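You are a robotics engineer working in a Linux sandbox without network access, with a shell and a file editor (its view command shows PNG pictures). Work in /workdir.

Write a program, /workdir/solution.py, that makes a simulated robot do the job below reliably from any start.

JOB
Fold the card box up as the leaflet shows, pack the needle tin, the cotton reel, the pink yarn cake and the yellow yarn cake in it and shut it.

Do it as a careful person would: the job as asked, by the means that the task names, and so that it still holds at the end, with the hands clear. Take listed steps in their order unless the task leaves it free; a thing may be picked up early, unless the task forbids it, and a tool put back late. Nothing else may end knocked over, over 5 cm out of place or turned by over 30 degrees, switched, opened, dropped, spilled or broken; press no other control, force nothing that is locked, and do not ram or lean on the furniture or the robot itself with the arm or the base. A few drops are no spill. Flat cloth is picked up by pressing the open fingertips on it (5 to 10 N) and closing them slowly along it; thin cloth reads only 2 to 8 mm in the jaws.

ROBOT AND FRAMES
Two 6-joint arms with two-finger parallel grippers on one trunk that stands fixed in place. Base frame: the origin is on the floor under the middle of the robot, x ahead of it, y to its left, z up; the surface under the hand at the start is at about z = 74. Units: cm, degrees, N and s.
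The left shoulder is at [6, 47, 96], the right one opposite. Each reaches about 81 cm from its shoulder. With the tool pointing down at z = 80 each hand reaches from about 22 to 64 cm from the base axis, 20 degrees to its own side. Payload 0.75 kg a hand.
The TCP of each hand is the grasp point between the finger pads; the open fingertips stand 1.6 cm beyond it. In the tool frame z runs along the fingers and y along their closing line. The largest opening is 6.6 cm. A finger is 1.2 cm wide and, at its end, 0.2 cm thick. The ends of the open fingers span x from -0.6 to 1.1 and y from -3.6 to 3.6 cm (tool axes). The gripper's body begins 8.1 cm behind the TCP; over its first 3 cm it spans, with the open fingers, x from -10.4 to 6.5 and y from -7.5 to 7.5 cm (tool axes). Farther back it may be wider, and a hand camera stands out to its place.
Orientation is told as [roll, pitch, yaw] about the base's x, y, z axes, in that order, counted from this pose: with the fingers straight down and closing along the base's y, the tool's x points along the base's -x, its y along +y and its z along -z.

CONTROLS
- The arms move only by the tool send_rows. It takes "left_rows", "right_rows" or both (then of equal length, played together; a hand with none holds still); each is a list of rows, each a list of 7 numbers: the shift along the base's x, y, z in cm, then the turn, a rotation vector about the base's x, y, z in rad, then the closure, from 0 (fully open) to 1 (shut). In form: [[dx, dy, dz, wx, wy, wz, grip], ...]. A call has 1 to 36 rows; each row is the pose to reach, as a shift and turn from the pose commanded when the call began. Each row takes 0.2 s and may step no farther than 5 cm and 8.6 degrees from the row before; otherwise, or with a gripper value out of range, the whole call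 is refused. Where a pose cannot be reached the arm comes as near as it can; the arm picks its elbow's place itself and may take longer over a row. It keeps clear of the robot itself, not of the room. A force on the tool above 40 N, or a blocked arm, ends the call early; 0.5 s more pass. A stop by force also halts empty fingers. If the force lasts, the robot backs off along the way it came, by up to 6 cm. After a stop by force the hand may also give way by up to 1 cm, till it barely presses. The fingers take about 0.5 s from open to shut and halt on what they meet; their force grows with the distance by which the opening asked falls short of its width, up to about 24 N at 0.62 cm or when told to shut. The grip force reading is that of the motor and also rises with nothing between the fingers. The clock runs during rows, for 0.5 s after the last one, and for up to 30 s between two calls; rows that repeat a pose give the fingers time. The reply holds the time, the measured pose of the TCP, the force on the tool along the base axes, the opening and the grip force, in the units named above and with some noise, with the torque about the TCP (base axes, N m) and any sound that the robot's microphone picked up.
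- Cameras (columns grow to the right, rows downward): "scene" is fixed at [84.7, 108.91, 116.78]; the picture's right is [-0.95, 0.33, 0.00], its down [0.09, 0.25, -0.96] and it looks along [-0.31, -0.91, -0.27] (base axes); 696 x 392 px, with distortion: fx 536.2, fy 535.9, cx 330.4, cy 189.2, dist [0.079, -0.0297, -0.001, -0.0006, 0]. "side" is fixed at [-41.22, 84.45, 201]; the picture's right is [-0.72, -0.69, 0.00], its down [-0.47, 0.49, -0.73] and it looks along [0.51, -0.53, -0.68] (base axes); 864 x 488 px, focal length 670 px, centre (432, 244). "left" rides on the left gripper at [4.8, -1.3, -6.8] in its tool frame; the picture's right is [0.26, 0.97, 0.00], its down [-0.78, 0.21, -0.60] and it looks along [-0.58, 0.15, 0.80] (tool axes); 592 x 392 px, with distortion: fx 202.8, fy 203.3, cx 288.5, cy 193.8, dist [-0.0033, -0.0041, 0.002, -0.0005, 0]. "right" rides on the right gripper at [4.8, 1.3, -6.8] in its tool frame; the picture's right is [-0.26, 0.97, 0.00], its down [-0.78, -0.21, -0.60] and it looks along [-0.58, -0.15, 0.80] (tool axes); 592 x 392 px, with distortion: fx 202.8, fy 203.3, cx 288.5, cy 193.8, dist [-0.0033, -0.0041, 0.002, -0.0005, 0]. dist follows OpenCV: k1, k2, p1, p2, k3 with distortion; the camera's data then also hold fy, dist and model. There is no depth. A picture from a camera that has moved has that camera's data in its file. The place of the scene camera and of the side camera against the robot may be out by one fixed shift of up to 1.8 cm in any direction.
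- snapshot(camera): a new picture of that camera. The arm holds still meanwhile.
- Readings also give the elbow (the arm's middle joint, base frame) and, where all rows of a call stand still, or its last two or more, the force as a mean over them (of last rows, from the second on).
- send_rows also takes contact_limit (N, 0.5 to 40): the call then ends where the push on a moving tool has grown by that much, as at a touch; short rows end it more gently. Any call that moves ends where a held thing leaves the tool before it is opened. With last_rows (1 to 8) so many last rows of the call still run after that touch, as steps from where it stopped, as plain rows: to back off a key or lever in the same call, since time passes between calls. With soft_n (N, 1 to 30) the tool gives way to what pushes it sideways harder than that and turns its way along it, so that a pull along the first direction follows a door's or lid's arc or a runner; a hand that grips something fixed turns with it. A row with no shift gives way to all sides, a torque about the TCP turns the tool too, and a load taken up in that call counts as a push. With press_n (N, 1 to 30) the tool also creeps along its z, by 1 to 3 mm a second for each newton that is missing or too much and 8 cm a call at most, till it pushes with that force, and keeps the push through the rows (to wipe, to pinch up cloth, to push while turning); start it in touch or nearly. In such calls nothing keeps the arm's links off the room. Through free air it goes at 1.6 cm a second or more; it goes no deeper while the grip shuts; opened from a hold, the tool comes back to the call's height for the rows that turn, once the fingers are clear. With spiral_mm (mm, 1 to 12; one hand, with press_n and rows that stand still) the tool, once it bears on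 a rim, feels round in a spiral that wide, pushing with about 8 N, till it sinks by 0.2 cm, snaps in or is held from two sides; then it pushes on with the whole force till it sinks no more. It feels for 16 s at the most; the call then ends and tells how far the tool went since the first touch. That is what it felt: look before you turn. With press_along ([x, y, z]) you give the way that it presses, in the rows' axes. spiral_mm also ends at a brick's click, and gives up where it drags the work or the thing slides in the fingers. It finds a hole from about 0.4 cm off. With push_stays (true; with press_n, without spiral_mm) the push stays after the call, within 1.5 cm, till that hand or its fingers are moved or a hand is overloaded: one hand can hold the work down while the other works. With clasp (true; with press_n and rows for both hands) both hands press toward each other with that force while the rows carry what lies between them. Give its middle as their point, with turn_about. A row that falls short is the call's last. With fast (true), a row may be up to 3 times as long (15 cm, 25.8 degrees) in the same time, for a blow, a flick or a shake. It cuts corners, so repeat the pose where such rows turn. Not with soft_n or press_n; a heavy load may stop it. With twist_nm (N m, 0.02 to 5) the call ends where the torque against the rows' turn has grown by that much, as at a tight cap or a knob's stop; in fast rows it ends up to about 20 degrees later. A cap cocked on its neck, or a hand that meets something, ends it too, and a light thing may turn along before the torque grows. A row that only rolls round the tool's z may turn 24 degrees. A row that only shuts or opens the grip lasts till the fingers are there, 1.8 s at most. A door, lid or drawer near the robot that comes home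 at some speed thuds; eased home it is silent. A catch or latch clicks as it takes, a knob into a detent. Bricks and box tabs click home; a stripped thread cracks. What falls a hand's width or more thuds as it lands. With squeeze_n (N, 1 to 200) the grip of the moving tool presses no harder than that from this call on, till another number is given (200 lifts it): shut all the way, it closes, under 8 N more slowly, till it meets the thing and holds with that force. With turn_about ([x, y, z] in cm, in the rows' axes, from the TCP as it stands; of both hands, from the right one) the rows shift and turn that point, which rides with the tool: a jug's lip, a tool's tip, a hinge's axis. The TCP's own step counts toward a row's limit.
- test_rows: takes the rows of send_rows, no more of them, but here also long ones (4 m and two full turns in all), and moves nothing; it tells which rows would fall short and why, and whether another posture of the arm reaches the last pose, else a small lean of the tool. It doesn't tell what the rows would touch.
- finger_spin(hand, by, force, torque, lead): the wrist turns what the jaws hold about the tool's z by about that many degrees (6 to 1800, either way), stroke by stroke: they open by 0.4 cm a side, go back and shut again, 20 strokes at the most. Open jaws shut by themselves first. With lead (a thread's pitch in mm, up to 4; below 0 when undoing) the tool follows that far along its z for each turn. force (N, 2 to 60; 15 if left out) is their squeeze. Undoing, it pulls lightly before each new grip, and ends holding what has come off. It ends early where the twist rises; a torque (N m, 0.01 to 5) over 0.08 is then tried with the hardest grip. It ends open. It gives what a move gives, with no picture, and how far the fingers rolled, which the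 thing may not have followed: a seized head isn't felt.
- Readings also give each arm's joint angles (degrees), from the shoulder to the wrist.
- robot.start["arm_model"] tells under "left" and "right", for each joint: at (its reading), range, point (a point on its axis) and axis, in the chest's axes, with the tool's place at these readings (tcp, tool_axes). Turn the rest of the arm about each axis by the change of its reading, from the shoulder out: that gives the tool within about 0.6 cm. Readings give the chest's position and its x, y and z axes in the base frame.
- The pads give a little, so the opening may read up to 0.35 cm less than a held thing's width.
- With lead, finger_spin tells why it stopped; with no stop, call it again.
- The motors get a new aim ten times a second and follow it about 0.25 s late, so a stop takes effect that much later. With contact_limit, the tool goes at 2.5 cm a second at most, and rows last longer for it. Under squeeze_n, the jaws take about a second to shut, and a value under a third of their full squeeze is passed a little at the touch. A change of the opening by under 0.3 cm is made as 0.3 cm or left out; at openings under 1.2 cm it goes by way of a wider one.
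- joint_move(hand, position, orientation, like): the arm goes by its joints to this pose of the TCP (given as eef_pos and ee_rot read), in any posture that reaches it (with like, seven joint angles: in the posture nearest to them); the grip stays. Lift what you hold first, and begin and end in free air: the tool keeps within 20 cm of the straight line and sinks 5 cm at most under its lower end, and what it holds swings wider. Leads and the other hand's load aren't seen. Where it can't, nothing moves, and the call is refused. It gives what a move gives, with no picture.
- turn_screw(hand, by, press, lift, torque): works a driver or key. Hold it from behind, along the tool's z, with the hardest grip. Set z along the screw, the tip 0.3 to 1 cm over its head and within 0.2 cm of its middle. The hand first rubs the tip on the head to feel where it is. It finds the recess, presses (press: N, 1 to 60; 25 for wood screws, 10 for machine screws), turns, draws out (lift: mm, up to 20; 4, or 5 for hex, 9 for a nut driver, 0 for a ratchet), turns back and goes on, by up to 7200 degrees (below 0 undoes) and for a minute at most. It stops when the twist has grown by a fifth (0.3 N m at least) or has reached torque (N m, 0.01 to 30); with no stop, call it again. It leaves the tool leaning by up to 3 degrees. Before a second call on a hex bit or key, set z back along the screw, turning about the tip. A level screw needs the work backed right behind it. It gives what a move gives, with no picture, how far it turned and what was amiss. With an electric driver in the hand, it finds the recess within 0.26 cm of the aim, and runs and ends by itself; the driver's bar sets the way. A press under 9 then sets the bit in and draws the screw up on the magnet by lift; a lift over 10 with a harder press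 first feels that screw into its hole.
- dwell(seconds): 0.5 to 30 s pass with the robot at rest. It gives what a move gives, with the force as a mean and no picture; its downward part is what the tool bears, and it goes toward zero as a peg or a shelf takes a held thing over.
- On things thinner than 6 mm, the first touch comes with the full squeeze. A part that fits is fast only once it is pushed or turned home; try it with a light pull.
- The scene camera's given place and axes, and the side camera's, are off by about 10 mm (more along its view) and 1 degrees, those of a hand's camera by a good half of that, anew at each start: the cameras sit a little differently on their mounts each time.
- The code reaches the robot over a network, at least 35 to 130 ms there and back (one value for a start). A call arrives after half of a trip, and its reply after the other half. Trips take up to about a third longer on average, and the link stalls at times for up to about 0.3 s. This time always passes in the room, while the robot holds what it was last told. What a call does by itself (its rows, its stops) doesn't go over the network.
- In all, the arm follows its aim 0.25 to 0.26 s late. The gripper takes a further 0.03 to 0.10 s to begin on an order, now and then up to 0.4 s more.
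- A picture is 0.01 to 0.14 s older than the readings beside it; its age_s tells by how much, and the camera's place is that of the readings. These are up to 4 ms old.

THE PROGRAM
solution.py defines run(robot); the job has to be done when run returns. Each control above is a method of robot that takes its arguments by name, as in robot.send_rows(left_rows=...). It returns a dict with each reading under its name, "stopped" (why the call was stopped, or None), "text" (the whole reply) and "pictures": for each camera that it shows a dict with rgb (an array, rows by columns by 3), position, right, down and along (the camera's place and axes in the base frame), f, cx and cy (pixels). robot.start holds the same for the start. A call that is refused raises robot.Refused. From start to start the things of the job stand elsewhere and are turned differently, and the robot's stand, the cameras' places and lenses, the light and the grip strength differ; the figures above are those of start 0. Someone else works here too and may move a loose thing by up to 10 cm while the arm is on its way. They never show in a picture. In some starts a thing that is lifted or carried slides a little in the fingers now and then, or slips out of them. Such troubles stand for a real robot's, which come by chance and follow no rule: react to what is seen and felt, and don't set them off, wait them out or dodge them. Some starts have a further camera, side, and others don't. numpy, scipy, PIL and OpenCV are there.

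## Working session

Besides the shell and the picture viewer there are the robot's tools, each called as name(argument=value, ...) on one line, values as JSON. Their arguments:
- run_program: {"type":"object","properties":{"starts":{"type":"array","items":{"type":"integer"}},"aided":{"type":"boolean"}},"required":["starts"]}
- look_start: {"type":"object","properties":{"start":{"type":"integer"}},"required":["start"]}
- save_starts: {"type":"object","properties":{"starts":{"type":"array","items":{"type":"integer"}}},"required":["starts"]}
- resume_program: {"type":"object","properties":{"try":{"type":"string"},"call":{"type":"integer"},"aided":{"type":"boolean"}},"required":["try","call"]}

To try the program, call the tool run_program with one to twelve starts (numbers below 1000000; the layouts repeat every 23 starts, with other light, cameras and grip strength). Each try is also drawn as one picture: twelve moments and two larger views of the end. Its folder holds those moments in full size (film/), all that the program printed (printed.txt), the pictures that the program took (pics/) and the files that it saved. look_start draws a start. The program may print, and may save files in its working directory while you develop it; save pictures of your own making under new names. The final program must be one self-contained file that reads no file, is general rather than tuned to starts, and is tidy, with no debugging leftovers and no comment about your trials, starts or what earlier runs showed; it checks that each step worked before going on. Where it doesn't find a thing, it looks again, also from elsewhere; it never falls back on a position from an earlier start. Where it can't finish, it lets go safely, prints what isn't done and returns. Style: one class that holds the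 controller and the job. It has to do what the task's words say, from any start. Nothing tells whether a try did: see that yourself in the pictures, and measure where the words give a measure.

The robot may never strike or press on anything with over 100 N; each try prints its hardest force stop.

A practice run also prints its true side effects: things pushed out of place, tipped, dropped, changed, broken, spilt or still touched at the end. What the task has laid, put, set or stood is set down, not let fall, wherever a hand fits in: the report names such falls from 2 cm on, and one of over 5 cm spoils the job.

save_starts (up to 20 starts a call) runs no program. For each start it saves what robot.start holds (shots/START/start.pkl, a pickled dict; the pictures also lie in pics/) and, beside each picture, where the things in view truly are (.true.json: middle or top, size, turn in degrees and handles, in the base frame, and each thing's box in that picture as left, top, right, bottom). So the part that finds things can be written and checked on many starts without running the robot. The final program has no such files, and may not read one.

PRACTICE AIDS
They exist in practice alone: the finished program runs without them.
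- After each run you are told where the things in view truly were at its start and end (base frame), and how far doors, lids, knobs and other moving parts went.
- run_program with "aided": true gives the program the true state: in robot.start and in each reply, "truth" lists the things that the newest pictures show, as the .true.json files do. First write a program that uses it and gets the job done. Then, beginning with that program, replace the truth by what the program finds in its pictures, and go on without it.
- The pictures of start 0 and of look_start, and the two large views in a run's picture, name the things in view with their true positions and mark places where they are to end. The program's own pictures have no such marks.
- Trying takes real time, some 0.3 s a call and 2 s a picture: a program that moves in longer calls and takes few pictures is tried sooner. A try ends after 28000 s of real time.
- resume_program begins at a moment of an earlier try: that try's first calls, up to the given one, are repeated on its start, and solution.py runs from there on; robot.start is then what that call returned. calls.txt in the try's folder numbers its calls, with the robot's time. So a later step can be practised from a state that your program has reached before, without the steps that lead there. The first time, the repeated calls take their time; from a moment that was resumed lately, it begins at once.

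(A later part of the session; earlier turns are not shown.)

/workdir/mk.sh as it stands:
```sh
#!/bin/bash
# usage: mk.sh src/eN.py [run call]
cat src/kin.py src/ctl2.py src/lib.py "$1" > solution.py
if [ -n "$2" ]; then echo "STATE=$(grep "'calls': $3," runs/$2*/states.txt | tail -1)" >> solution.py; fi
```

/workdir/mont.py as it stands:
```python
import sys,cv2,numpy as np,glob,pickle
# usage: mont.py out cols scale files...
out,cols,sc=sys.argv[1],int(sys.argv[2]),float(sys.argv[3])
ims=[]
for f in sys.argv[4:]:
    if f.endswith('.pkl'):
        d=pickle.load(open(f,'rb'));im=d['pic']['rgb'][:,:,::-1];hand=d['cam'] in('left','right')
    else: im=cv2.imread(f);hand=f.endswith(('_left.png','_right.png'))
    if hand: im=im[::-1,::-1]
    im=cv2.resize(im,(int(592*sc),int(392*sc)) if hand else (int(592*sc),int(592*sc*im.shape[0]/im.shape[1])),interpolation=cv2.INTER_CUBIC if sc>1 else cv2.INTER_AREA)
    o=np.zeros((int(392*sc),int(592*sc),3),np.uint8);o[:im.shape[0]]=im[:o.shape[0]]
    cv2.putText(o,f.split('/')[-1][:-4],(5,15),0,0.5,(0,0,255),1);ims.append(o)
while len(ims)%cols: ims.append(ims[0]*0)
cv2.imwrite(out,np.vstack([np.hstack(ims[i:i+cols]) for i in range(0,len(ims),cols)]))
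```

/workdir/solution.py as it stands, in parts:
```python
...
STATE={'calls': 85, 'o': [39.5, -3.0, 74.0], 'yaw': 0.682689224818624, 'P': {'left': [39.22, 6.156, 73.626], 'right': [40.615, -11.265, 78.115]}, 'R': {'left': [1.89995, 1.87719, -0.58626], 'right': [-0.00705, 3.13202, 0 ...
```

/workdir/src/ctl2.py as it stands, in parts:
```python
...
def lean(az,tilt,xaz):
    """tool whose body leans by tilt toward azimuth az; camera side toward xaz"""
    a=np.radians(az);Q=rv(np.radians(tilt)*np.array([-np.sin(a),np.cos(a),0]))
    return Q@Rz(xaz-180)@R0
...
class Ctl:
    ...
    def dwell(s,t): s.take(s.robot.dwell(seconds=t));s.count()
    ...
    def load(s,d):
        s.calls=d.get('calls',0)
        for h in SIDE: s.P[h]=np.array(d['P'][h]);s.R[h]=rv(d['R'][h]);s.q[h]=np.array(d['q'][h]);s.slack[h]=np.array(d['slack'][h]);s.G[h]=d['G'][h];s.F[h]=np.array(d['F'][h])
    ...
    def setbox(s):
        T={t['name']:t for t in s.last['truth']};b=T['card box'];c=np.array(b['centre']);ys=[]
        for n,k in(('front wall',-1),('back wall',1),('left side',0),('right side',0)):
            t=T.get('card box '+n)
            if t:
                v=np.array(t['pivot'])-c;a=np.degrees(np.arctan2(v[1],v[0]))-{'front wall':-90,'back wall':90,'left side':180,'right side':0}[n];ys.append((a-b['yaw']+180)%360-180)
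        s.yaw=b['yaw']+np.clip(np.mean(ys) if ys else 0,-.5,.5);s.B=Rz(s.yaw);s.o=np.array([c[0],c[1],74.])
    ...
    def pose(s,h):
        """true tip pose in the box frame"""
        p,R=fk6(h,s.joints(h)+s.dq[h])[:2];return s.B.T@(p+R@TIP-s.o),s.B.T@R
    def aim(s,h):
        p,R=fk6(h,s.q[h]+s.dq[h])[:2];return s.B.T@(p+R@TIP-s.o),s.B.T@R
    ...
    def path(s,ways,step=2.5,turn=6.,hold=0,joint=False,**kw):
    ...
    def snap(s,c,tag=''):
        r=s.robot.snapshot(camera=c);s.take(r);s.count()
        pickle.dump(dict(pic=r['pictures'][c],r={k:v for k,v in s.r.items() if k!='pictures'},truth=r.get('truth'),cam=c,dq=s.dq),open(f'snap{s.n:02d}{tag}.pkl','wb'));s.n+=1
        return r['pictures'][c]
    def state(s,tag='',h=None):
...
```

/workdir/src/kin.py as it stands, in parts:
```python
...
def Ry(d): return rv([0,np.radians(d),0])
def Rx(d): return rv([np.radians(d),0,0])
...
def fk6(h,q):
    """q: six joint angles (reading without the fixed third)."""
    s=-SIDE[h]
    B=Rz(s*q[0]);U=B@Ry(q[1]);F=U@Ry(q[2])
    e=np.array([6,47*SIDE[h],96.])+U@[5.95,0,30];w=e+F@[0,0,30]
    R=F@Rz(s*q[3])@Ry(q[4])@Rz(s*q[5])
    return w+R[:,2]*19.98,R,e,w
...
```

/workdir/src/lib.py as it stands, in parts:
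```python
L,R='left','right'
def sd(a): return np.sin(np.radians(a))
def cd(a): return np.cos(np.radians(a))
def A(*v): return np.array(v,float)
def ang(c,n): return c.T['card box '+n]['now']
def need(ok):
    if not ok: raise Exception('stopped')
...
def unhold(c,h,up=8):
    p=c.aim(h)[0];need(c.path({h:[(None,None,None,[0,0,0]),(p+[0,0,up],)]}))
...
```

resume_program(try="049_start5", call=85, aided=true)

```text
start 5: the program ran to its end; ended at 272 s after 8 calls; force stops 0; side effects: pack is still touched; picture: runs/050_start5/film.png
truly, at the start (base frame, cm): card box middle [39.2, -5.4, 74.1], turned 1.0 degrees; needle tin middle [43.2, -33.1, 74.9], turned -23.0 degrees; card box inside top [39.2, -5.3, 74.3], turned 1.0 degrees; cotton reel middle [59.0, -24.3, 75.1], turned -43.0 degrees; pink yarn cake middle [40.4, 35.3, 75.2], turned -104.0 degrees; yellow yarn cake middle [54.2, 32.4, 75.2], turned 89.0 degrees; card box front wall middle [39.4, -16.8, 74.1], turned to -0.0 degrees (shut 90.0, open 0.0); card box wall top middle [39.4, -19.8, 74.1], turned to -0.0 degrees (shut 90.0, open 0.0); card box inner wall middle [39.5, -22.7, 74.1], turned to -0.0 degrees (shut 90.0, open 0.0); card box left front ear middle [28.6, -16.9, 74.1], turned to -0.0 degrees (shut 90.0, open 0.0); card box right front ear middle [50.2, -16.5, 74.1], turned to -0.0 degrees (shut 90.0, open 0.0); card box left side middle [28.4, -5.6, 74.1], turned to -0.0 degrees (shut 90.0, open 0.0); card box right side middle [50.0, -5.3, 74.1], turned to -0.0 degrees (shut 90.0, open 0.0); card box left lid wing middle [29.1, 16.9, 74.1], turned to 0.0 degrees (shut 90.0, open 0.0); card box lid middle [38.9, 16.7, 74.1], turned to 0.0 degrees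 (shut 90.0, open 0.0); card box left back ear middle [28.2, 5.6, 74.1], turned to 0.0 degrees (shut 90.0, open 0.0)
truly, at the end (base frame, cm): card box middle [39.6, -3.0, 74.1], turned 1.0 degrees; needle tin middle [43.2, -33.1, 74.9], turned -23.0 degrees; card box inside top [39.6, -2.9, 74.3], turned 1.0 degrees; cotton reel middle [59.0, -24.3, 75.1], turned -43.0 degrees; pink yarn cake middle [40.4, 35.3, 75.2], turned -104.0 degrees; yellow yarn cake middle [54.2, 32.4, 75.2], turned 89.0 degrees; card box back wall middle [39.4, 8.3, 74.2], turned to 0.3 degrees (shut 90.0, open 0.0); card box wall top middle [39.7, -11.4, 79.5], turned to 84.5 degrees (shut 90.0, open 0.0); card box left back ear middle [34.3, 5.2, 76.8], turned to 89.9 degrees (shut 90.0, open 0.0); card box right back ear middle [44.7, 5.3, 76.8], turned to 90.0 degrees (shut 90.0, open 0.0); card box inner wall middle [39.7, -11.0, 76.9], turned to 94.7 degrees (shut 90.0, open 0.0); card box front wall middle [39.7, -11.7, 76.8], turned to 89.5 degrees (shut 90.0, open 0.0); card box right front ear middle [44.9, -11.3, 76.8], turned to 89.6 degrees (shut 90.0, open 0.0); card box left front ear middle [34.5, -11.4, 76.8], turned to 89.6 degrees (shut 90.0, open 0.0); card box left side middle [31.4, -3.1, 76.8], turned to 90.4 degrees (shut 90.0, open 0.0); card box right side middle [47.8, -2.9, 76.8], turned to 89.2 degrees (shut 90.0, open 0.0)
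truly, parts that move: card box front wall turns from 90 (shut) to 0 (open) degrees: -0 at the start, -0 to 90.5 on the way, 89.5 at the end; card box wall top turns from 90 (shut) to 0 (open) degrees: -0 at the start, -0 to 97.6 on the way, 84.5 at the end; card box inner wall turns from 90 (shut) to 0 (open) degrees: -0 at the start, -0 to 109.6 on the way, 94.7 at the end; card box left front ear turns from 90 (shut) to 0 (open) degrees: -0 at the start, -0 to 90.4 on the way, 89.6 at the end; card box right front ear turns from 90 (shut) to 0 (open) degrees: -0 at the start, -0 to 91 on the way, 89.6 at the end; card box left side turns from 90 (shut) to 0 (open) degrees: -0 at the start, -0 to 90.4 on the way, 90.4 at the end; card box right side turns from 90 (shut) to 0 (open) degrees: -0 at the start, -0 to 90 on the way, 89.2 at the end; card box left lid wing turns from 90 (shut) to 0 (open) degrees: 0 at the start, 0 to 0 on the way, 0 at the end
[85] start e[-0.1  0.1  0.1] o0.83 F=90 T=70 I=110 SL=90 SR=89 eFL=90 eFR=90 eBL=90 eBR=90 x=39.5 y=-3.0 yaw=1.0
     [90.0, 70.5, 109.6] 28.7
[86] down e[-0.1  0.1  0.1] o0.83 T=71 x=39.6
     [90.0, 70.6, 109.5] 28.4
[87] 0.4 e[-0.1  0.1  0.1] o0.84 
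     [90.0, 70.6, 109.5] 20.5
[88] 0.75 e[-0.1  0.1  0.1] o0.9 I=109
     [89.9, 71.1, 109.0] 6.4
[89] 1.1 e[-0.1  0.1  0.1] o1.11 T=76 I=103
     [89.7, 75.9, 103.1] 0.4
  !! ['heard: click, click']
[90] off e[ 0.  -0.1 -0.2] o0.0 T=80 I=99
     [89.6, 80.5, 98.6] 26.0
[91] 10 e[ 0.  -0.1  0. ] o0.0 
     [89.8, 80.5, 98.6] 26.2
[92] 20 e[-0. -0. -0.] o0.0 T=84 I=95
     [90.1, 84.0, 95.1] 26.0
[93] off e[-0.1 -0.  -0.1] o0.0 
     [89.5, 84.5, 94.7] 26.2
```

```bash
cd /workdir && cat >> src/lib.py <<'E'
def wing(c,s,y=24.5,P=4,top=140,hp=L,hh=R,x0=7.7,w=4.52,wait=9):
    k=1 if hp==L else -1;az=90*k
    def at(u,z,rho=3.5,tilt=0,o=6.6,F=(0,0),dy=0):
        Q=Ry(s*rho)@lean(az,tilt,az)
        return (A(s*(x0+u),y+k*dy,z+0.48*sd(tilt))-A(s*cd(rho),0,-sd(rho))*o/2,Q,1-o/6.6,A(-s*F[0],0,F[1]))
    def go(pts,back=0,**kw): need(c.path({hp:[at(*p) for p in pts],hh:[(None,None,None,[s*back,0,-20])]*len(pts)},**kw))
    H=A(-s*3,y-k,0)
    need(c.path({hp:[at(w+0.6,9)],hh:[(H+[0,0,9],lean(-az,38,-az),1)]},joint=True))
    need(c.path({hp:[at(w+0.6,1),at(w+0.6,0.3),at(w+0.6,0.3)],hh:[(H+[0,0,1.5],),(H+[0,0,0.5],),(None,None,None,[0,0,-20])]},step=2))
    for n in range(5):
        go([(w+0.6,0.0,3.5,0,6.6,(0,-4))],step=1,hold=1)
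        go([(w-0.22,0,3.5,0,6.6,(P,-4))]+[(w*cd(a)-0.22,w*sd(a)-(0.5 if n and a>15 else 0),3.5,0,6.6,(P,0)) for a in((10,20,29) if n==0 else (8,20,35,45))],3,step=0.33,hold=3);c.state(f'lift{n}',hp)
        if n and s*(c.pose(hp)[0]-c.aim(hp)[0])[0]>-1.1: break
        go([(w+0.9,3.0,3.5,0,6.6),(w+0.7,0.8)],step=1.5);c.state('out')
    go([(w*cd(a)+0.14*sd(a)-(w*sd(a)-z)*0.1,z,0,t,o,(f,0)) for a,z,f,t,o in((55,w*0.62,4,12,4.5),(72,w*0.66,3,30,2.5))],step=0.6)
    r=w-1.2
    def on(a): return (r*cd(a)+0.14*sd(a),0.14+r*sd(a)-0.14*cd(a),0,30,2.5,(3.5*sd(a),3.5*cd(a)),1.5)
    go([on(a) for a in(90,105,120,top)],step=0.6,hold=2);a=top
    for i in range(5):
        p=c.pose(hp)[0];m=np.degrees(np.arctan2(p[2]-0.24-0.14,s*p[0]-x0+1.25))+1;c.state(f'top {a:.0f} {m:.0f}',hp)
        if m>top-2.5: break
        a=min(a+(top-m),190);go([on(a)],step=0.3,hold=2)
    c.dwell(wait);c.state('held',hp)
    go([on(a)[:5]+((0,0),1.5) for a in(120,100)]+[(1.6,w-1,0,30,2.5),(1.8,8,0,30,2.5)],step=1.2);c.state('off',hp)
    unhold(c,hh)
def lidflap(c,top=165,wait=9):
    w=4.58
    def at(u,z,rho=3.5,o=6.6,F=(0,0),k=1):
        return (A(0,30.25+u,z)+k*A(0,-cd(rho),sd(rho))*o/2,Rx(-rho)@lean(0,0,180),1-o/6.6,A(0,-F[0],F[1]))
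    def go(pts,back=0,**kw): need(c.path({L:[at(*p) for p in pts],R:[(None,None,None,[0,back,-25])]*len(pts)},**kw))
    need(c.path({L:[at(w+0.6,9)],R:[([0,17.5,9],lean(270,38,270),1)]},joint=True))
    need(c.path({L:[at(w+0.6,1),at(w+0.6,0.3),at(w+0.6,0.3)],R:[([0,17.5,1.5],),([0,17.5,0.5],),(None,None,None,[0,0,-25])]},step=2))
    for n in range(4):
        go([(w+0.6,0.0,3.5,6.6,(0,-4))],step=1,hold=1)
        if n%2==0:
            go([(w-0.22,0,3.5,6.6,(4,-4))]+[(w*cd(a)-0.22,w*sd(a),3.5,6.6,(4,0)) for a in(10,20,30)],3,step=0.33,hold=3);c.state('lift',L)
        else:
            go([(w-0.22,0,3.5,6.6,(4,-4)),(w-0.3,0.6,12,6.6,(4,0)),(w-0.7,1.2,35,6.6,(3.5,1)),(w-1.7,1.9,45,6.6,(3,1.5))],3,step=0.25);c.state('scoop',L)
            if ang(c,'lid flap')>20: break
        go([(w+1.2,3,3.5),(w+0.8,1),(w+0.6,0.3)]);c.state('down',L)
    r=w-1.3
    def on(a,rho,o): return (r*cd(a)+0.14*sd(a),0.14+r*sd(a)-0.14*cd(a),rho,o,(3.5*sd(a),3.5*cd(a)))
    go([on(60,40,6.6),on(90,30,6.6),on(110,30,4),on(130,25,2),on(150,15,0.5),on(top,10,0)],step=0.5,hold=2);a=top
    for i in range(5):
        p=c.pose(L)[0];m=np.degrees(np.arctan2(p[2]-0.14,p[1]-30.25))+2;c.state(f'top {a:.0f} {m:.0f}',L)
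        if m>top-2.5: break
        a=min(a+(top-m),190);go([on(a,10,0)],step=0.3,hold=2)
    c.dwell(wait);c.state('held',L)
    go([on(a,20,0)[:4] for a in(140,115,90)]+[(1.8,w-1,20,0),(2,9,20,0)],step=1.2);c.state('off',L)
    unhold(c,R)
E
cat > src/e21.py <<'E'
def run(robot):
    c=Ctl(robot);c.load(STATE)
    unhold(c,L,10);need(c.go(L,[0,20,12]))
    Q=lean(0,0,180)
    need(c.path({R:[([0,-8.33,8],Q,0.5),([0,-8.33,2.5],),(None,None,1)]},hold=3))
    need(c.path({R:[([-2,-17.33,2.5],None,None,[0,0,-1])]},step=1));c.state('drag',R)
    need(c.path({R:[(None,None,0.6,[0,0,0]),(None,None,0.6),([-2,-17.33,9],)]}));c.setbox();c.state('free',R)
    need(c.go(L,[0,32,12]))
    wing(c,1);c.setbox();need(c.go(R,[0,10,12]));need(c.go(L,[-10,26,10]));wing(c,-1);c.setbox()
    need(c.go(L,[-5,33,10]))
    lidflap(c)
    c.snap('scene');c.snap(R);c.snap(L);c.state()
E
./mk.sh src/e21.py 050 93
```

```text
(no output)
```

resume_program(try="050_start5", call=93, aided=true)

```text
start 5: the program ran to its end; ended at 424 s after 57 calls; force stops 0; side effects: none; picture: runs/051_start5/film.png
truly, at the start (base frame, cm): card box middle [39.2, -5.4, 74.1], turned 1.0 degrees; needle tin middle [43.2, -33.1, 74.9], turned -23.0 degrees; card box inside top [39.2, -5.3, 74.3], turned 1.0 degrees; cotton reel middle [59.0, -24.3, 75.1], turned -43.0 degrees; pink yarn cake middle [40.4, 35.3, 75.2], turned -104.0 degrees; yellow yarn cake middle [54.2, 32.4, 75.2], turned 89.0 degrees; card box front wall middle [39.4, -16.8, 74.1], turned to -0.0 degrees (shut 90.0, open 0.0); card box wall top middle [39.4, -19.8, 74.1], turned to -0.0 degrees (shut 90.0, open 0.0); card box inner wall middle [39.5, -22.7, 74.1], turned to -0.0 degrees (shut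 90.0, open 0.0); card box left front ear middle [28.6, -16.9, 74.1], turned to -0.0 degrees (shut 90.0, open 0.0); card box right front ear middle [50.2, -16.5, 74.1], turned to -0.0 degrees (shut 90.0, open 0.0); card box left side middle [28.4, -5.6, 74.1], turned to -0.0 degrees (shut 90.0, open 0.0); card box right side middle [50.0, -5.3, 74.1], turned to -0.0 degrees (shut 90.0, open 0.0); card box left lid wing middle [29.1, 16.9, 74.1], turned to 0.0 degrees (shut 90.0, open 0.0); card box lid middle [38.9, 16.7, 74.1], turned to 0.0 degrees (shut 90.0, open 0.0); card box left back ear middle [28.2, 5.6, 74.1], turned to 0.0 degrees (shut 90.0, open 0.0)
truly, at the end (base frame, cm): card box middle [37.7, -11.5, 74.2], turned -1.0 degrees; needle tin middle [43.2, -33.1, 74.9], turned -23.0 degrees; card box inside top [37.7, -11.3, 74.3], turned -1.0 degrees; cotton reel middle [59.0, -24.3, 75.1], turned -43.0 degrees; pink yarn cake middle [40.4, 35.3, 75.2], turned -104.0 degrees; yellow yarn cake middle [54.2, 32.4, 75.2], turned 89.0 degrees; card box lid flap middle [38.2, 18.3, 76.3], turned to 103.1 degrees (shut 90.0, open 0.0); card box back wall middle [37.9, -0.2, 74.2], turned to -0.0 degrees (shut 90.0, open 0.0); card box lid middle [38.1, 10.6, 74.1], turned to 0.0 degrees (shut 90.0, open 0.0); card box left back ear middle [32.7, -3.1, 76.8], turned to 89.6 degrees (shut 90.0, open 0.0); card box right back ear middle [43.1, -3.2, 76.8], turned to 89.6 degrees (shut 90.0, open 0.0); card box right lid wing middle [46.0, 10.8, 76.2], turned to 83.4 degrees (shut 90.0, open 0.0); card box left lid wing middle [28.3, 11.1, 74.2], turned to 0.3 degrees (shut 90.0, open 0.0); card box left side middle [29.6, -11.4, 76.8], turned to 90.4 degrees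 (shut 90.0, open 0.0); card box right side middle [45.9, -11.6, 76.8], turned to 89.1 degrees (shut 90.0, open 0.0); card box wall top middle [37.6, -19.8, 79.5], turned to 84.4 degrees (shut 90.0, open 0.0)
truly, parts that move: card box front wall turns from 90 (shut) to 0 (open) degrees: -0 at the start, -0 to 90.1 on the way, 89.5 at the end; card box wall top turns from 90 (shut) to 0 (open) degrees: -0 at the start, -0 to 85.1 on the way, 84.4 at the end; card box inner wall turns from 90 (shut) to 0 (open) degrees: -0 at the start, -0 to 109.6 on the way, 94.8 at the end; card box left front ear turns from 90 (shut) to 0 (open) degrees: -0 at the start, -0 to -0 on the way, -0 at the end; card box right front ear turns from 90 (shut) to 0 (open) degrees: -0 at the start, -0 to -0 on the way, -0 at the end; card box left side turns from 90 (shut) to 0 (open) degrees: -0 at the start, -0 to 90.4 on the way, 90.4 at the end; card box right side turns from 90 (shut) to 0 (open) degrees: -0 at the start, -0 to 89.3 on the way, 89.1 at the end; card box left lid wing turns from 90 (shut) to 0 (open) degrees: 0 at the start, 0 to 0.3 on the way, 0.3 at the end
[97] drag e[-0.1  0.  -0.2] o0.83 F=90 T=85 I=96 SL=90 SR=89 eBL=90 eBR=90 x=37.7 y=-12.1 yaw=1.0
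[98] free e[-0.  -0.1 -0.2] o2.63 T=84 I=95
[103] lift0 e[0.2 0.1 0.2] o6.59 WR=30 y=-12.0
[104] out  WR=9
[106] lift1 e[-0.1  0.1  0.2] o6.59 WR=51
[108] top 140 141 e[-0.1 -0.2 -0. ] o2.53 WR=139 x=37.9 y=-11.9 yaw=2.0
[109] held e[-0.3 -0.2 -0.1] o2.52 WR=141
[110] off e[-0.1  0.1 -0.2] o2.46 WR=84
[117] lift0 e[ 2.   1.  -0.1] o6.57 y=-11.7 yaw=1.0
[118] out  
[120] lift1 e[ 1.8  1.  -0.1] o6.57 
[121] out  
[123] lift2 e[ 1.8  1.  -0.1] o6.57 x=37.8 yaw=0.0
[124] out  y=-11.8
[126] lift3 e[ 1.9  1.  -0.1] o6.57 x=37.7 y=-11.7
[127] out  
[129] lift4 e[ 1.8  1.  -0.1] o6.57 x=37.6 yaw=-1.0
[130] out  
[132] top 140 152 e[ 0.8  0.8 -0.5] o2.49 WR=83
[133] held e[ 0.9  0.7 -0.5] o2.49 
[134] off e[-0.1  0.1 -0.3] o2.49 
[140] lift e[-0.2  0.7 -0.6] o6.59 Fl=21 y=-11.6
[141] down e[-0.1  0.1 -0.2] o6.5 Fl=4
[143] scoop e[-0.  -0.1 -0.2] o6.54 Fl=36
[144] top 165 170 e[-0.5 -0.5 -0.2] o0.0 Fl=172 x=37.7
[145] held e[-0.5 -0.5 -0.2] o0.0 
[146] off e[-0.2  0.1 -0.3] o0.0 Fl=103
[150]   y=-11.5
```

```bash
cd /workdir && cat > tips.py <<'E'
import pickle,sys,numpy as np
sys.path.insert(0,'src');from kin import *
np.set_printoptions(precision=2,suppress=True,linewidth=200)
KN={'left':[0.3,-0.63,1.0,0.05,-1.34,-3.51],'right':[0.47,-0.11,0.19,-0.81,-0.7,0.45]}
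run,h,first=sys.argv[1],sys.argv[2],int(sys.argv[3])
l=pickle.load(open(f'runs/{run}_start5/log.pkl','rb'))
for i in range(int(sys.argv[4]),int(sys.argv[5])):
    d=l[i][h];p,R=fk6(h,d['q']+KN[h])[:2]
    print(first+i+1,p+R@[0.36,3.3,1.63]-[0,0,74],p+R@[0.36,-3.3,1.63]-[0,0,74],R[:,2],d['F'],d['q'].round(0))
E
python3 tips.py 051 left 93 6 13; python3 tips.py 051 left 93 19 27; python3 mont.py v/a.png 3 0.7 runs/051_start5/film/0[89]*.png runs/051_start5/film/1*.png runs/051_start5/pics/*.png
```

```text
100 [50.11 12.7   8.71] [43.53 12.61  9.11] [-0.06  0.01 -1.  ] [-11.8, 10.5, 1.0] [ 39.  47.  58.   2.  79. -47.]
101 [49.99 12.84  0.11] [43.4  12.74  0.56] [-0.07  0.02 -1.  ] [-11.4, 10.5, 7.8] [ 39.  54.  61.   2.  69. -47.]
102 [50.03 12.84  0.1 ] [43.45 12.74  0.53] [-0.07  0.01 -1.  ] [-0.1, 0.6, 15.0] [ 39.  54.  61.   2.  69. -47.]
103 [49.06 12.74  2.32] [42.48 12.5   2.79] [-0.07 -0.02 -1.  ] [19.6, -6.2, -4.3] [ 39.  50.  65.   4.  68. -46.]
104 [50.27 12.93  0.42] [43.68 12.83  0.85] [-0.06  0.01 -1.  ] [0.0, 1.5, 3.6] [ 39.  54.  61.   2.  69. -47.]
105 [50.29 12.94  0.09] [43.7  12.84  0.46] [-0.06  0.01 -1.  ] [-1.1, 1.1, 10.8] [ 39.  54.  61.   2.  68. -47.]
106 [48.   12.67  2.89] [41.42 12.41  3.38] [-0.07 -0.01 -1.  ] [17.4, -5.0, -2.6] [ 40.  48.  68.   4.  68. -45.]
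113 [30.83 12.7   8.99] [24.24 12.51  8.61] [ 0.06  0.01 -1.  ] [-3.4, 8.0, 1.2] [ 60.  21. 104.  -4.  54. -23.]
114 [30.85 12.75  0.51] [24.26 12.56  0.09] [ 0.06  0.01 -1.  ] [0.1, 2.8, 10.4] [ 60.  32. 107.  -6.  41. -21.]
115 [30.85 12.74  0.5 ] [24.26 12.56  0.08] [ 0.06  0.01 -1.  ] [0.5, 1.7, 16.9] [ 60.  32. 107.  -6.  41. -21.]
116 [34.38 13.7   2.57] [27.81 13.41  2.01] [ 0.09  0.01 -1.  ] [-0.4, 0.6, -5.9] [ 55.  30. 104.  -7.  44. -24.]
117 [30.85 12.84  0.83] [24.27 12.64  0.44] [ 0.06  0.01 -1.  ] [-0.7, 1.6, 3.0] [ 59.  32. 107.  -5.  42. -21.]
118 [30.88 12.85  0.47] [24.29 12.66  0.09] [ 0.06  0.01 -1.  ] [-6.7, 9.9, 16.3] [ 59.  32. 107.  -5.  41. -21.]
119 [34.97 13.66  3.06] [28.41 13.4   2.48] [ 0.09  0.01 -1.  ] [-0.3, -0.6, -5.8] [ 55.  30. 103.  -7.  45. -25.]
120 [30.85 12.66  0.97] [24.26 12.5   0.56] [ 0.06  0.01 -1.  ] [0.7, -1.8, 3.6] [ 60.  31. 107.  -5.  42. -21.]
```

View /workdir/v/a.png

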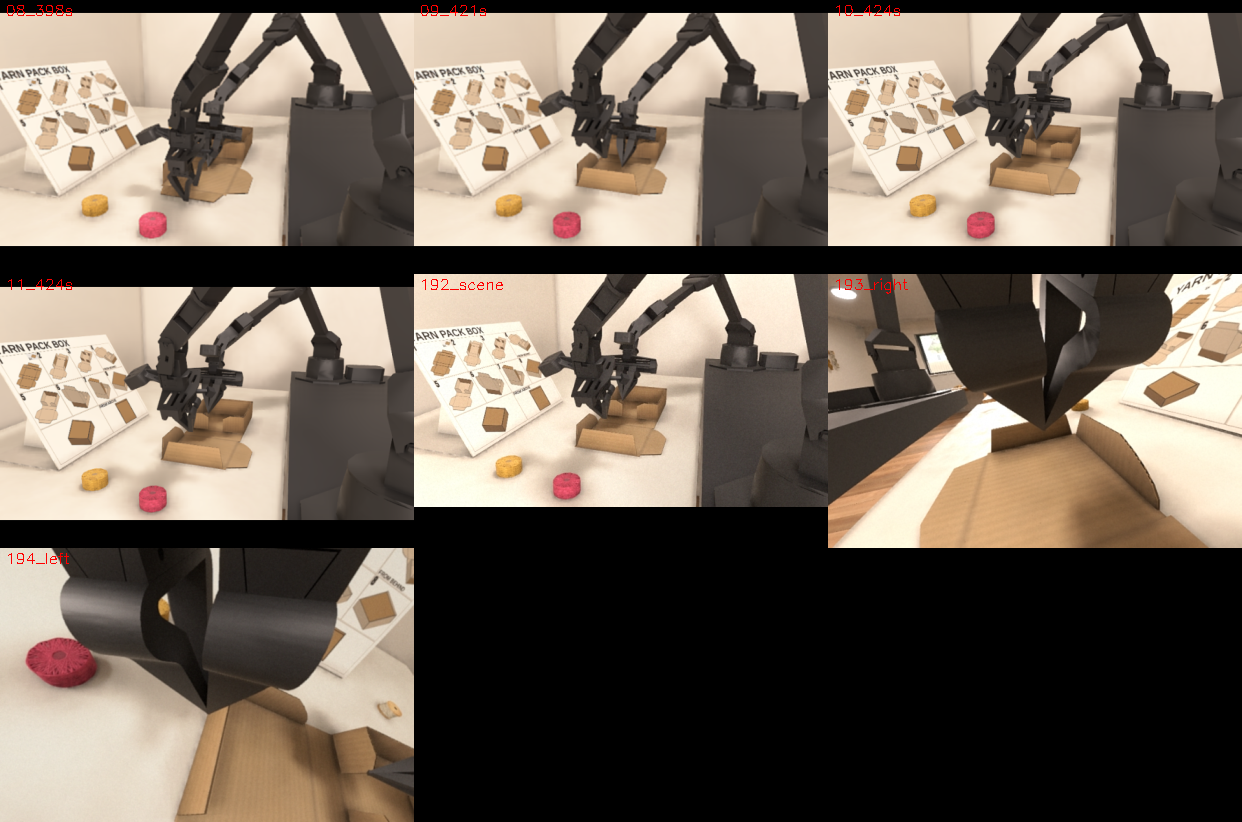

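```bash
cd /workdir && python3 - <<'E'
s=open('src/lib.py').read()
s=s.replace("""        go([(w+0.6,0.0,3.5,0,6.6,(0,-4))],step=1,hold=1)
        go([(w-0.22,0,3.5,0,6.6,(P,-4))]+[(w*cd(a)""","""        go([(w+0.6,0.0,3.5,0,6.6,(0,-3))],step=1,hold=1)
        for i in range(4):
            go([(w-0.22,0,3.5,0,6.6,(P+2*i,-3))],3,step=0.3,hold=1);e=c.pose(hp)[0]-c.aim(hp)[0];c.state(f'push{i} {s*e[0]:.2f}',hp)
            if s*e[0]<0.42: break
        go([(w-0.22,0,3.5,0,6.6,(P,-3))]+[(w*cd(a)""")
open('src/lib.py','w').write(s)
E
cat > src/e22.py <<'E'
def run(robot):
    c=Ctl(robot);c.load(STATE)
    wing(c,-1);c.setbox()
    need(c.go(L,[-5,33,10]))
    lidflap(c)
    c.state()
E
./mk.sh src/e22.py 051 113
```

```text
(no output)
```

resume_program(try="051_start5", call=113, aided=true)

```text
start 5: the program crashed; ended at 348 s after 13 calls; force stops 1, the hardest at 40 N; side effects: none; picture: runs/052_start5/film.png
truly, at the start (base frame, cm): card box middle [39.2, -5.4, 74.1], turned 1.0 degrees; needle tin middle [43.2, -33.1, 74.9], turned -23.0 degrees; card box inside top [39.2, -5.3, 74.3], turned 1.0 degrees; cotton reel middle [59.0, -24.3, 75.1], turned -43.0 degrees; pink yarn cake middle [40.4, 35.3, 75.2], turned -104.0 degrees; yellow yarn cake middle [54.2, 32.4, 75.2], turned 89.0 degrees; card box front wall middle [39.4, -16.8, 74.1], turned to -0.0 degrees (shut 90.0, open 0.0); card box wall top middle [39.4, -19.8, 74.1], turned to -0.0 degrees (shut 90.0, open 0.0); card box inner wall middle [39.5, -22.7, 74.1], turned to -0.0 degrees (shut 90.0, open 0.0); card box left front ear middle [28.6, -16.9, 74.1], turned to -0.0 degrees (shut 90.0, open 0.0); card box right front ear middle [50.2, -16.5, 74.1],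 turned to -0.0 degrees (shut 90.0, open 0.0); card box left side middle [28.4, -5.6, 74.1], turned to -0.0 degrees (shut 90.0, open 0.0); card box right side middle [50.0, -5.3, 74.1], turned to -0.0 degrees (shut 90.0, open 0.0); card box left lid wing middle [29.1, 16.9, 74.1], turned to 0.0 degrees (shut 90.0, open 0.0); card box lid middle [38.9, 16.7, 74.1], turned to 0.0 degrees (shut 90.0, open 0.0); card box left back ear middle [28.2, 5.6, 74.1], turned to 0.0 degrees (shut 90.0, open 0.0)
truly, at the end (base frame, cm): card box middle [37.9, -11.8, 74.2], turned 1.0 degrees; needle tin middle [43.2, -33.1, 74.9], turned -23.0 degrees; card box inside top [37.9, -11.6, 74.3], turned 1.0 degrees; cotton reel middle [59.0, -24.3, 75.1], turned -43.0 degrees; pink yarn cake middle [40.4, 35.3, 75.2], turned -104.0 degrees; yellow yarn cake middle [54.2, 32.4, 75.2], turned 89.0 degrees; card box lid middle [37.6, 10.4, 74.1], turned to 0.1 degrees (shut 90.0, open 0.0); card box left lid wing middle [27.9, 10.6, 74.4], turned to 6.4 degrees (shut 90.0, open 0.0); card box right lid wing middle [45.5, 10.8, 76.2], turned to 83.5 degrees (shut 90.0, open 0.0); card box lid flap middle [37.5, 20.7, 74.2], turned to 0.3 degrees (shut 90.0, open 0.0); card box back wall middle [37.8, -0.4, 74.2], turned to -0.1 degrees (shut 90.0, open 0.0); card box right back ear middle [43.1, -3.3, 76.9], turned to 89.7 degrees (shut 90.0, open 0.0); card box left back ear middle [32.6, -3.5, 76.8], turned to 89.6 degrees (shut 90.0, open 0.0); card box right side middle [46.1, -11.6, 76.8], turned to 89.2 degrees (shut 90.0, open 0.0); card box left side middle [29.8, -11.9, 76.8], turned to 90.4 degrees (shut 90.0, open 0.0); card box inner wall middle [38.0, -19.7, 76.9], turned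 to 94.8 degrees (shut 90.0, open 0.0)
truly, parts that move: card box front wall turns from 90 (shut) to 0 (open) degrees: -0 at the start, -0 to 90 on the way, 89.5 at the end; card box wall top turns from 90 (shut) to 0 (open) degrees: -0 at the start, -0 to 85.1 on the way, 84.4 at the end; card box inner wall turns from 90 (shut) to 0 (open) degrees: -0 at the start, -0 to 95.5 on the way, 94.8 at the end; card box left front ear turns from 90 (shut) to 0 (open) degrees: -0 at the start, -0 to -0 on the way, -0 at the end; card box right front ear turns from 90 (shut) to 0 (open) degrees: -0 at the start, -0 to -0 on the way, -0 at the end; card box left side turns from 90 (shut) to 0 (open) degrees: -0 at the start, -0 to 90.4 on the way, 90.4 at the end; card box right side turns from 90 (shut) to 0 (open) degrees: -0 at the start, -0 to 89.2 on the way, 89.2 at the end; card box left lid wing turns from 90 (shut) to 0 (open) degrees: 0 at the start, 0 to 24.8 on the way, 6.4 at the end
[117] push0 0.87 e[-0.9  0.1  0.1] o6.59 I=95 SL=90 SR=89 eBL=90 eBR=90 WR=84 x=38.0 y=-11.7 yaw=2.0
[118] push1 0.41 e[-0.4  0.1  0.1] o6.59 
[119] lift0 e[ 2.   1.1 -0.1] o6.57 x=37.9 yaw=1.0
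[120] out  
[122] push0 0.93 e[-0.9  0.2  0.1] o6.59 
[123] push1 0.58 e[-0.6  0.2  0.1] o6.61 
[124] push2 -0.02 e[0.  0.2 0.2] o6.61 
[125] lift1 e[-0.9  0.3 -0.7] o6.59 WL=25
  !! ['stopped in row 2 (right hand): the force on the tool passed its limit at 40 N (the readings are from after the stop); the commanded pose is now the measured one']
Traceback (most recent call last):
  File "solution.py", line 318, in run
    wing(c,-1);c.setbox()
    ~~~~^^^^^^
  File "solution.py", line 280, in wing
    go([(w*cd(a)+0.14*sd(a)-(w*sd(a)-z)*0.1,z,0,t,o,(f,0)) for a,z,f,t,o in((55,w*0.62,4,12,4.5),(72,w*0.66,3,30,2.5))],step=0.6)
    ~~^^^^^^^^^^^^^^^^^^^^^^^^^^^^^^^^^^^^^^^^^^^^^^^^^^^^^^^^^^^^^^^^^^^^^^^^^^^^^^^^^^^^^^^^^^^^^^^^^^^^^^^^^^^^^^^^^^^^^^^^^^^
  File "solution.py", line 268, in go
    def go(pts,back=0,**kw): need(c.path({hp:[at(*p) for p in pts],hh:[(None,None,None,[s*back,0,-20])]*len(pts)},**kw))
                             ~~~~^^^^^^^^^^^^^^^^^^^^^^^^^^^^^^^^^^^^^^^^^^^^^^^^^^^^^^^^^^^^^^^^^^^^^^^^^^^^^^^^^^^^^^^
  File "solution.py", line 192, in need
    if not ok: raise Exception('stopped')
               ^^^^^^^^^^^^^^^^^^^^^^^^^^
Exception: stopped
```

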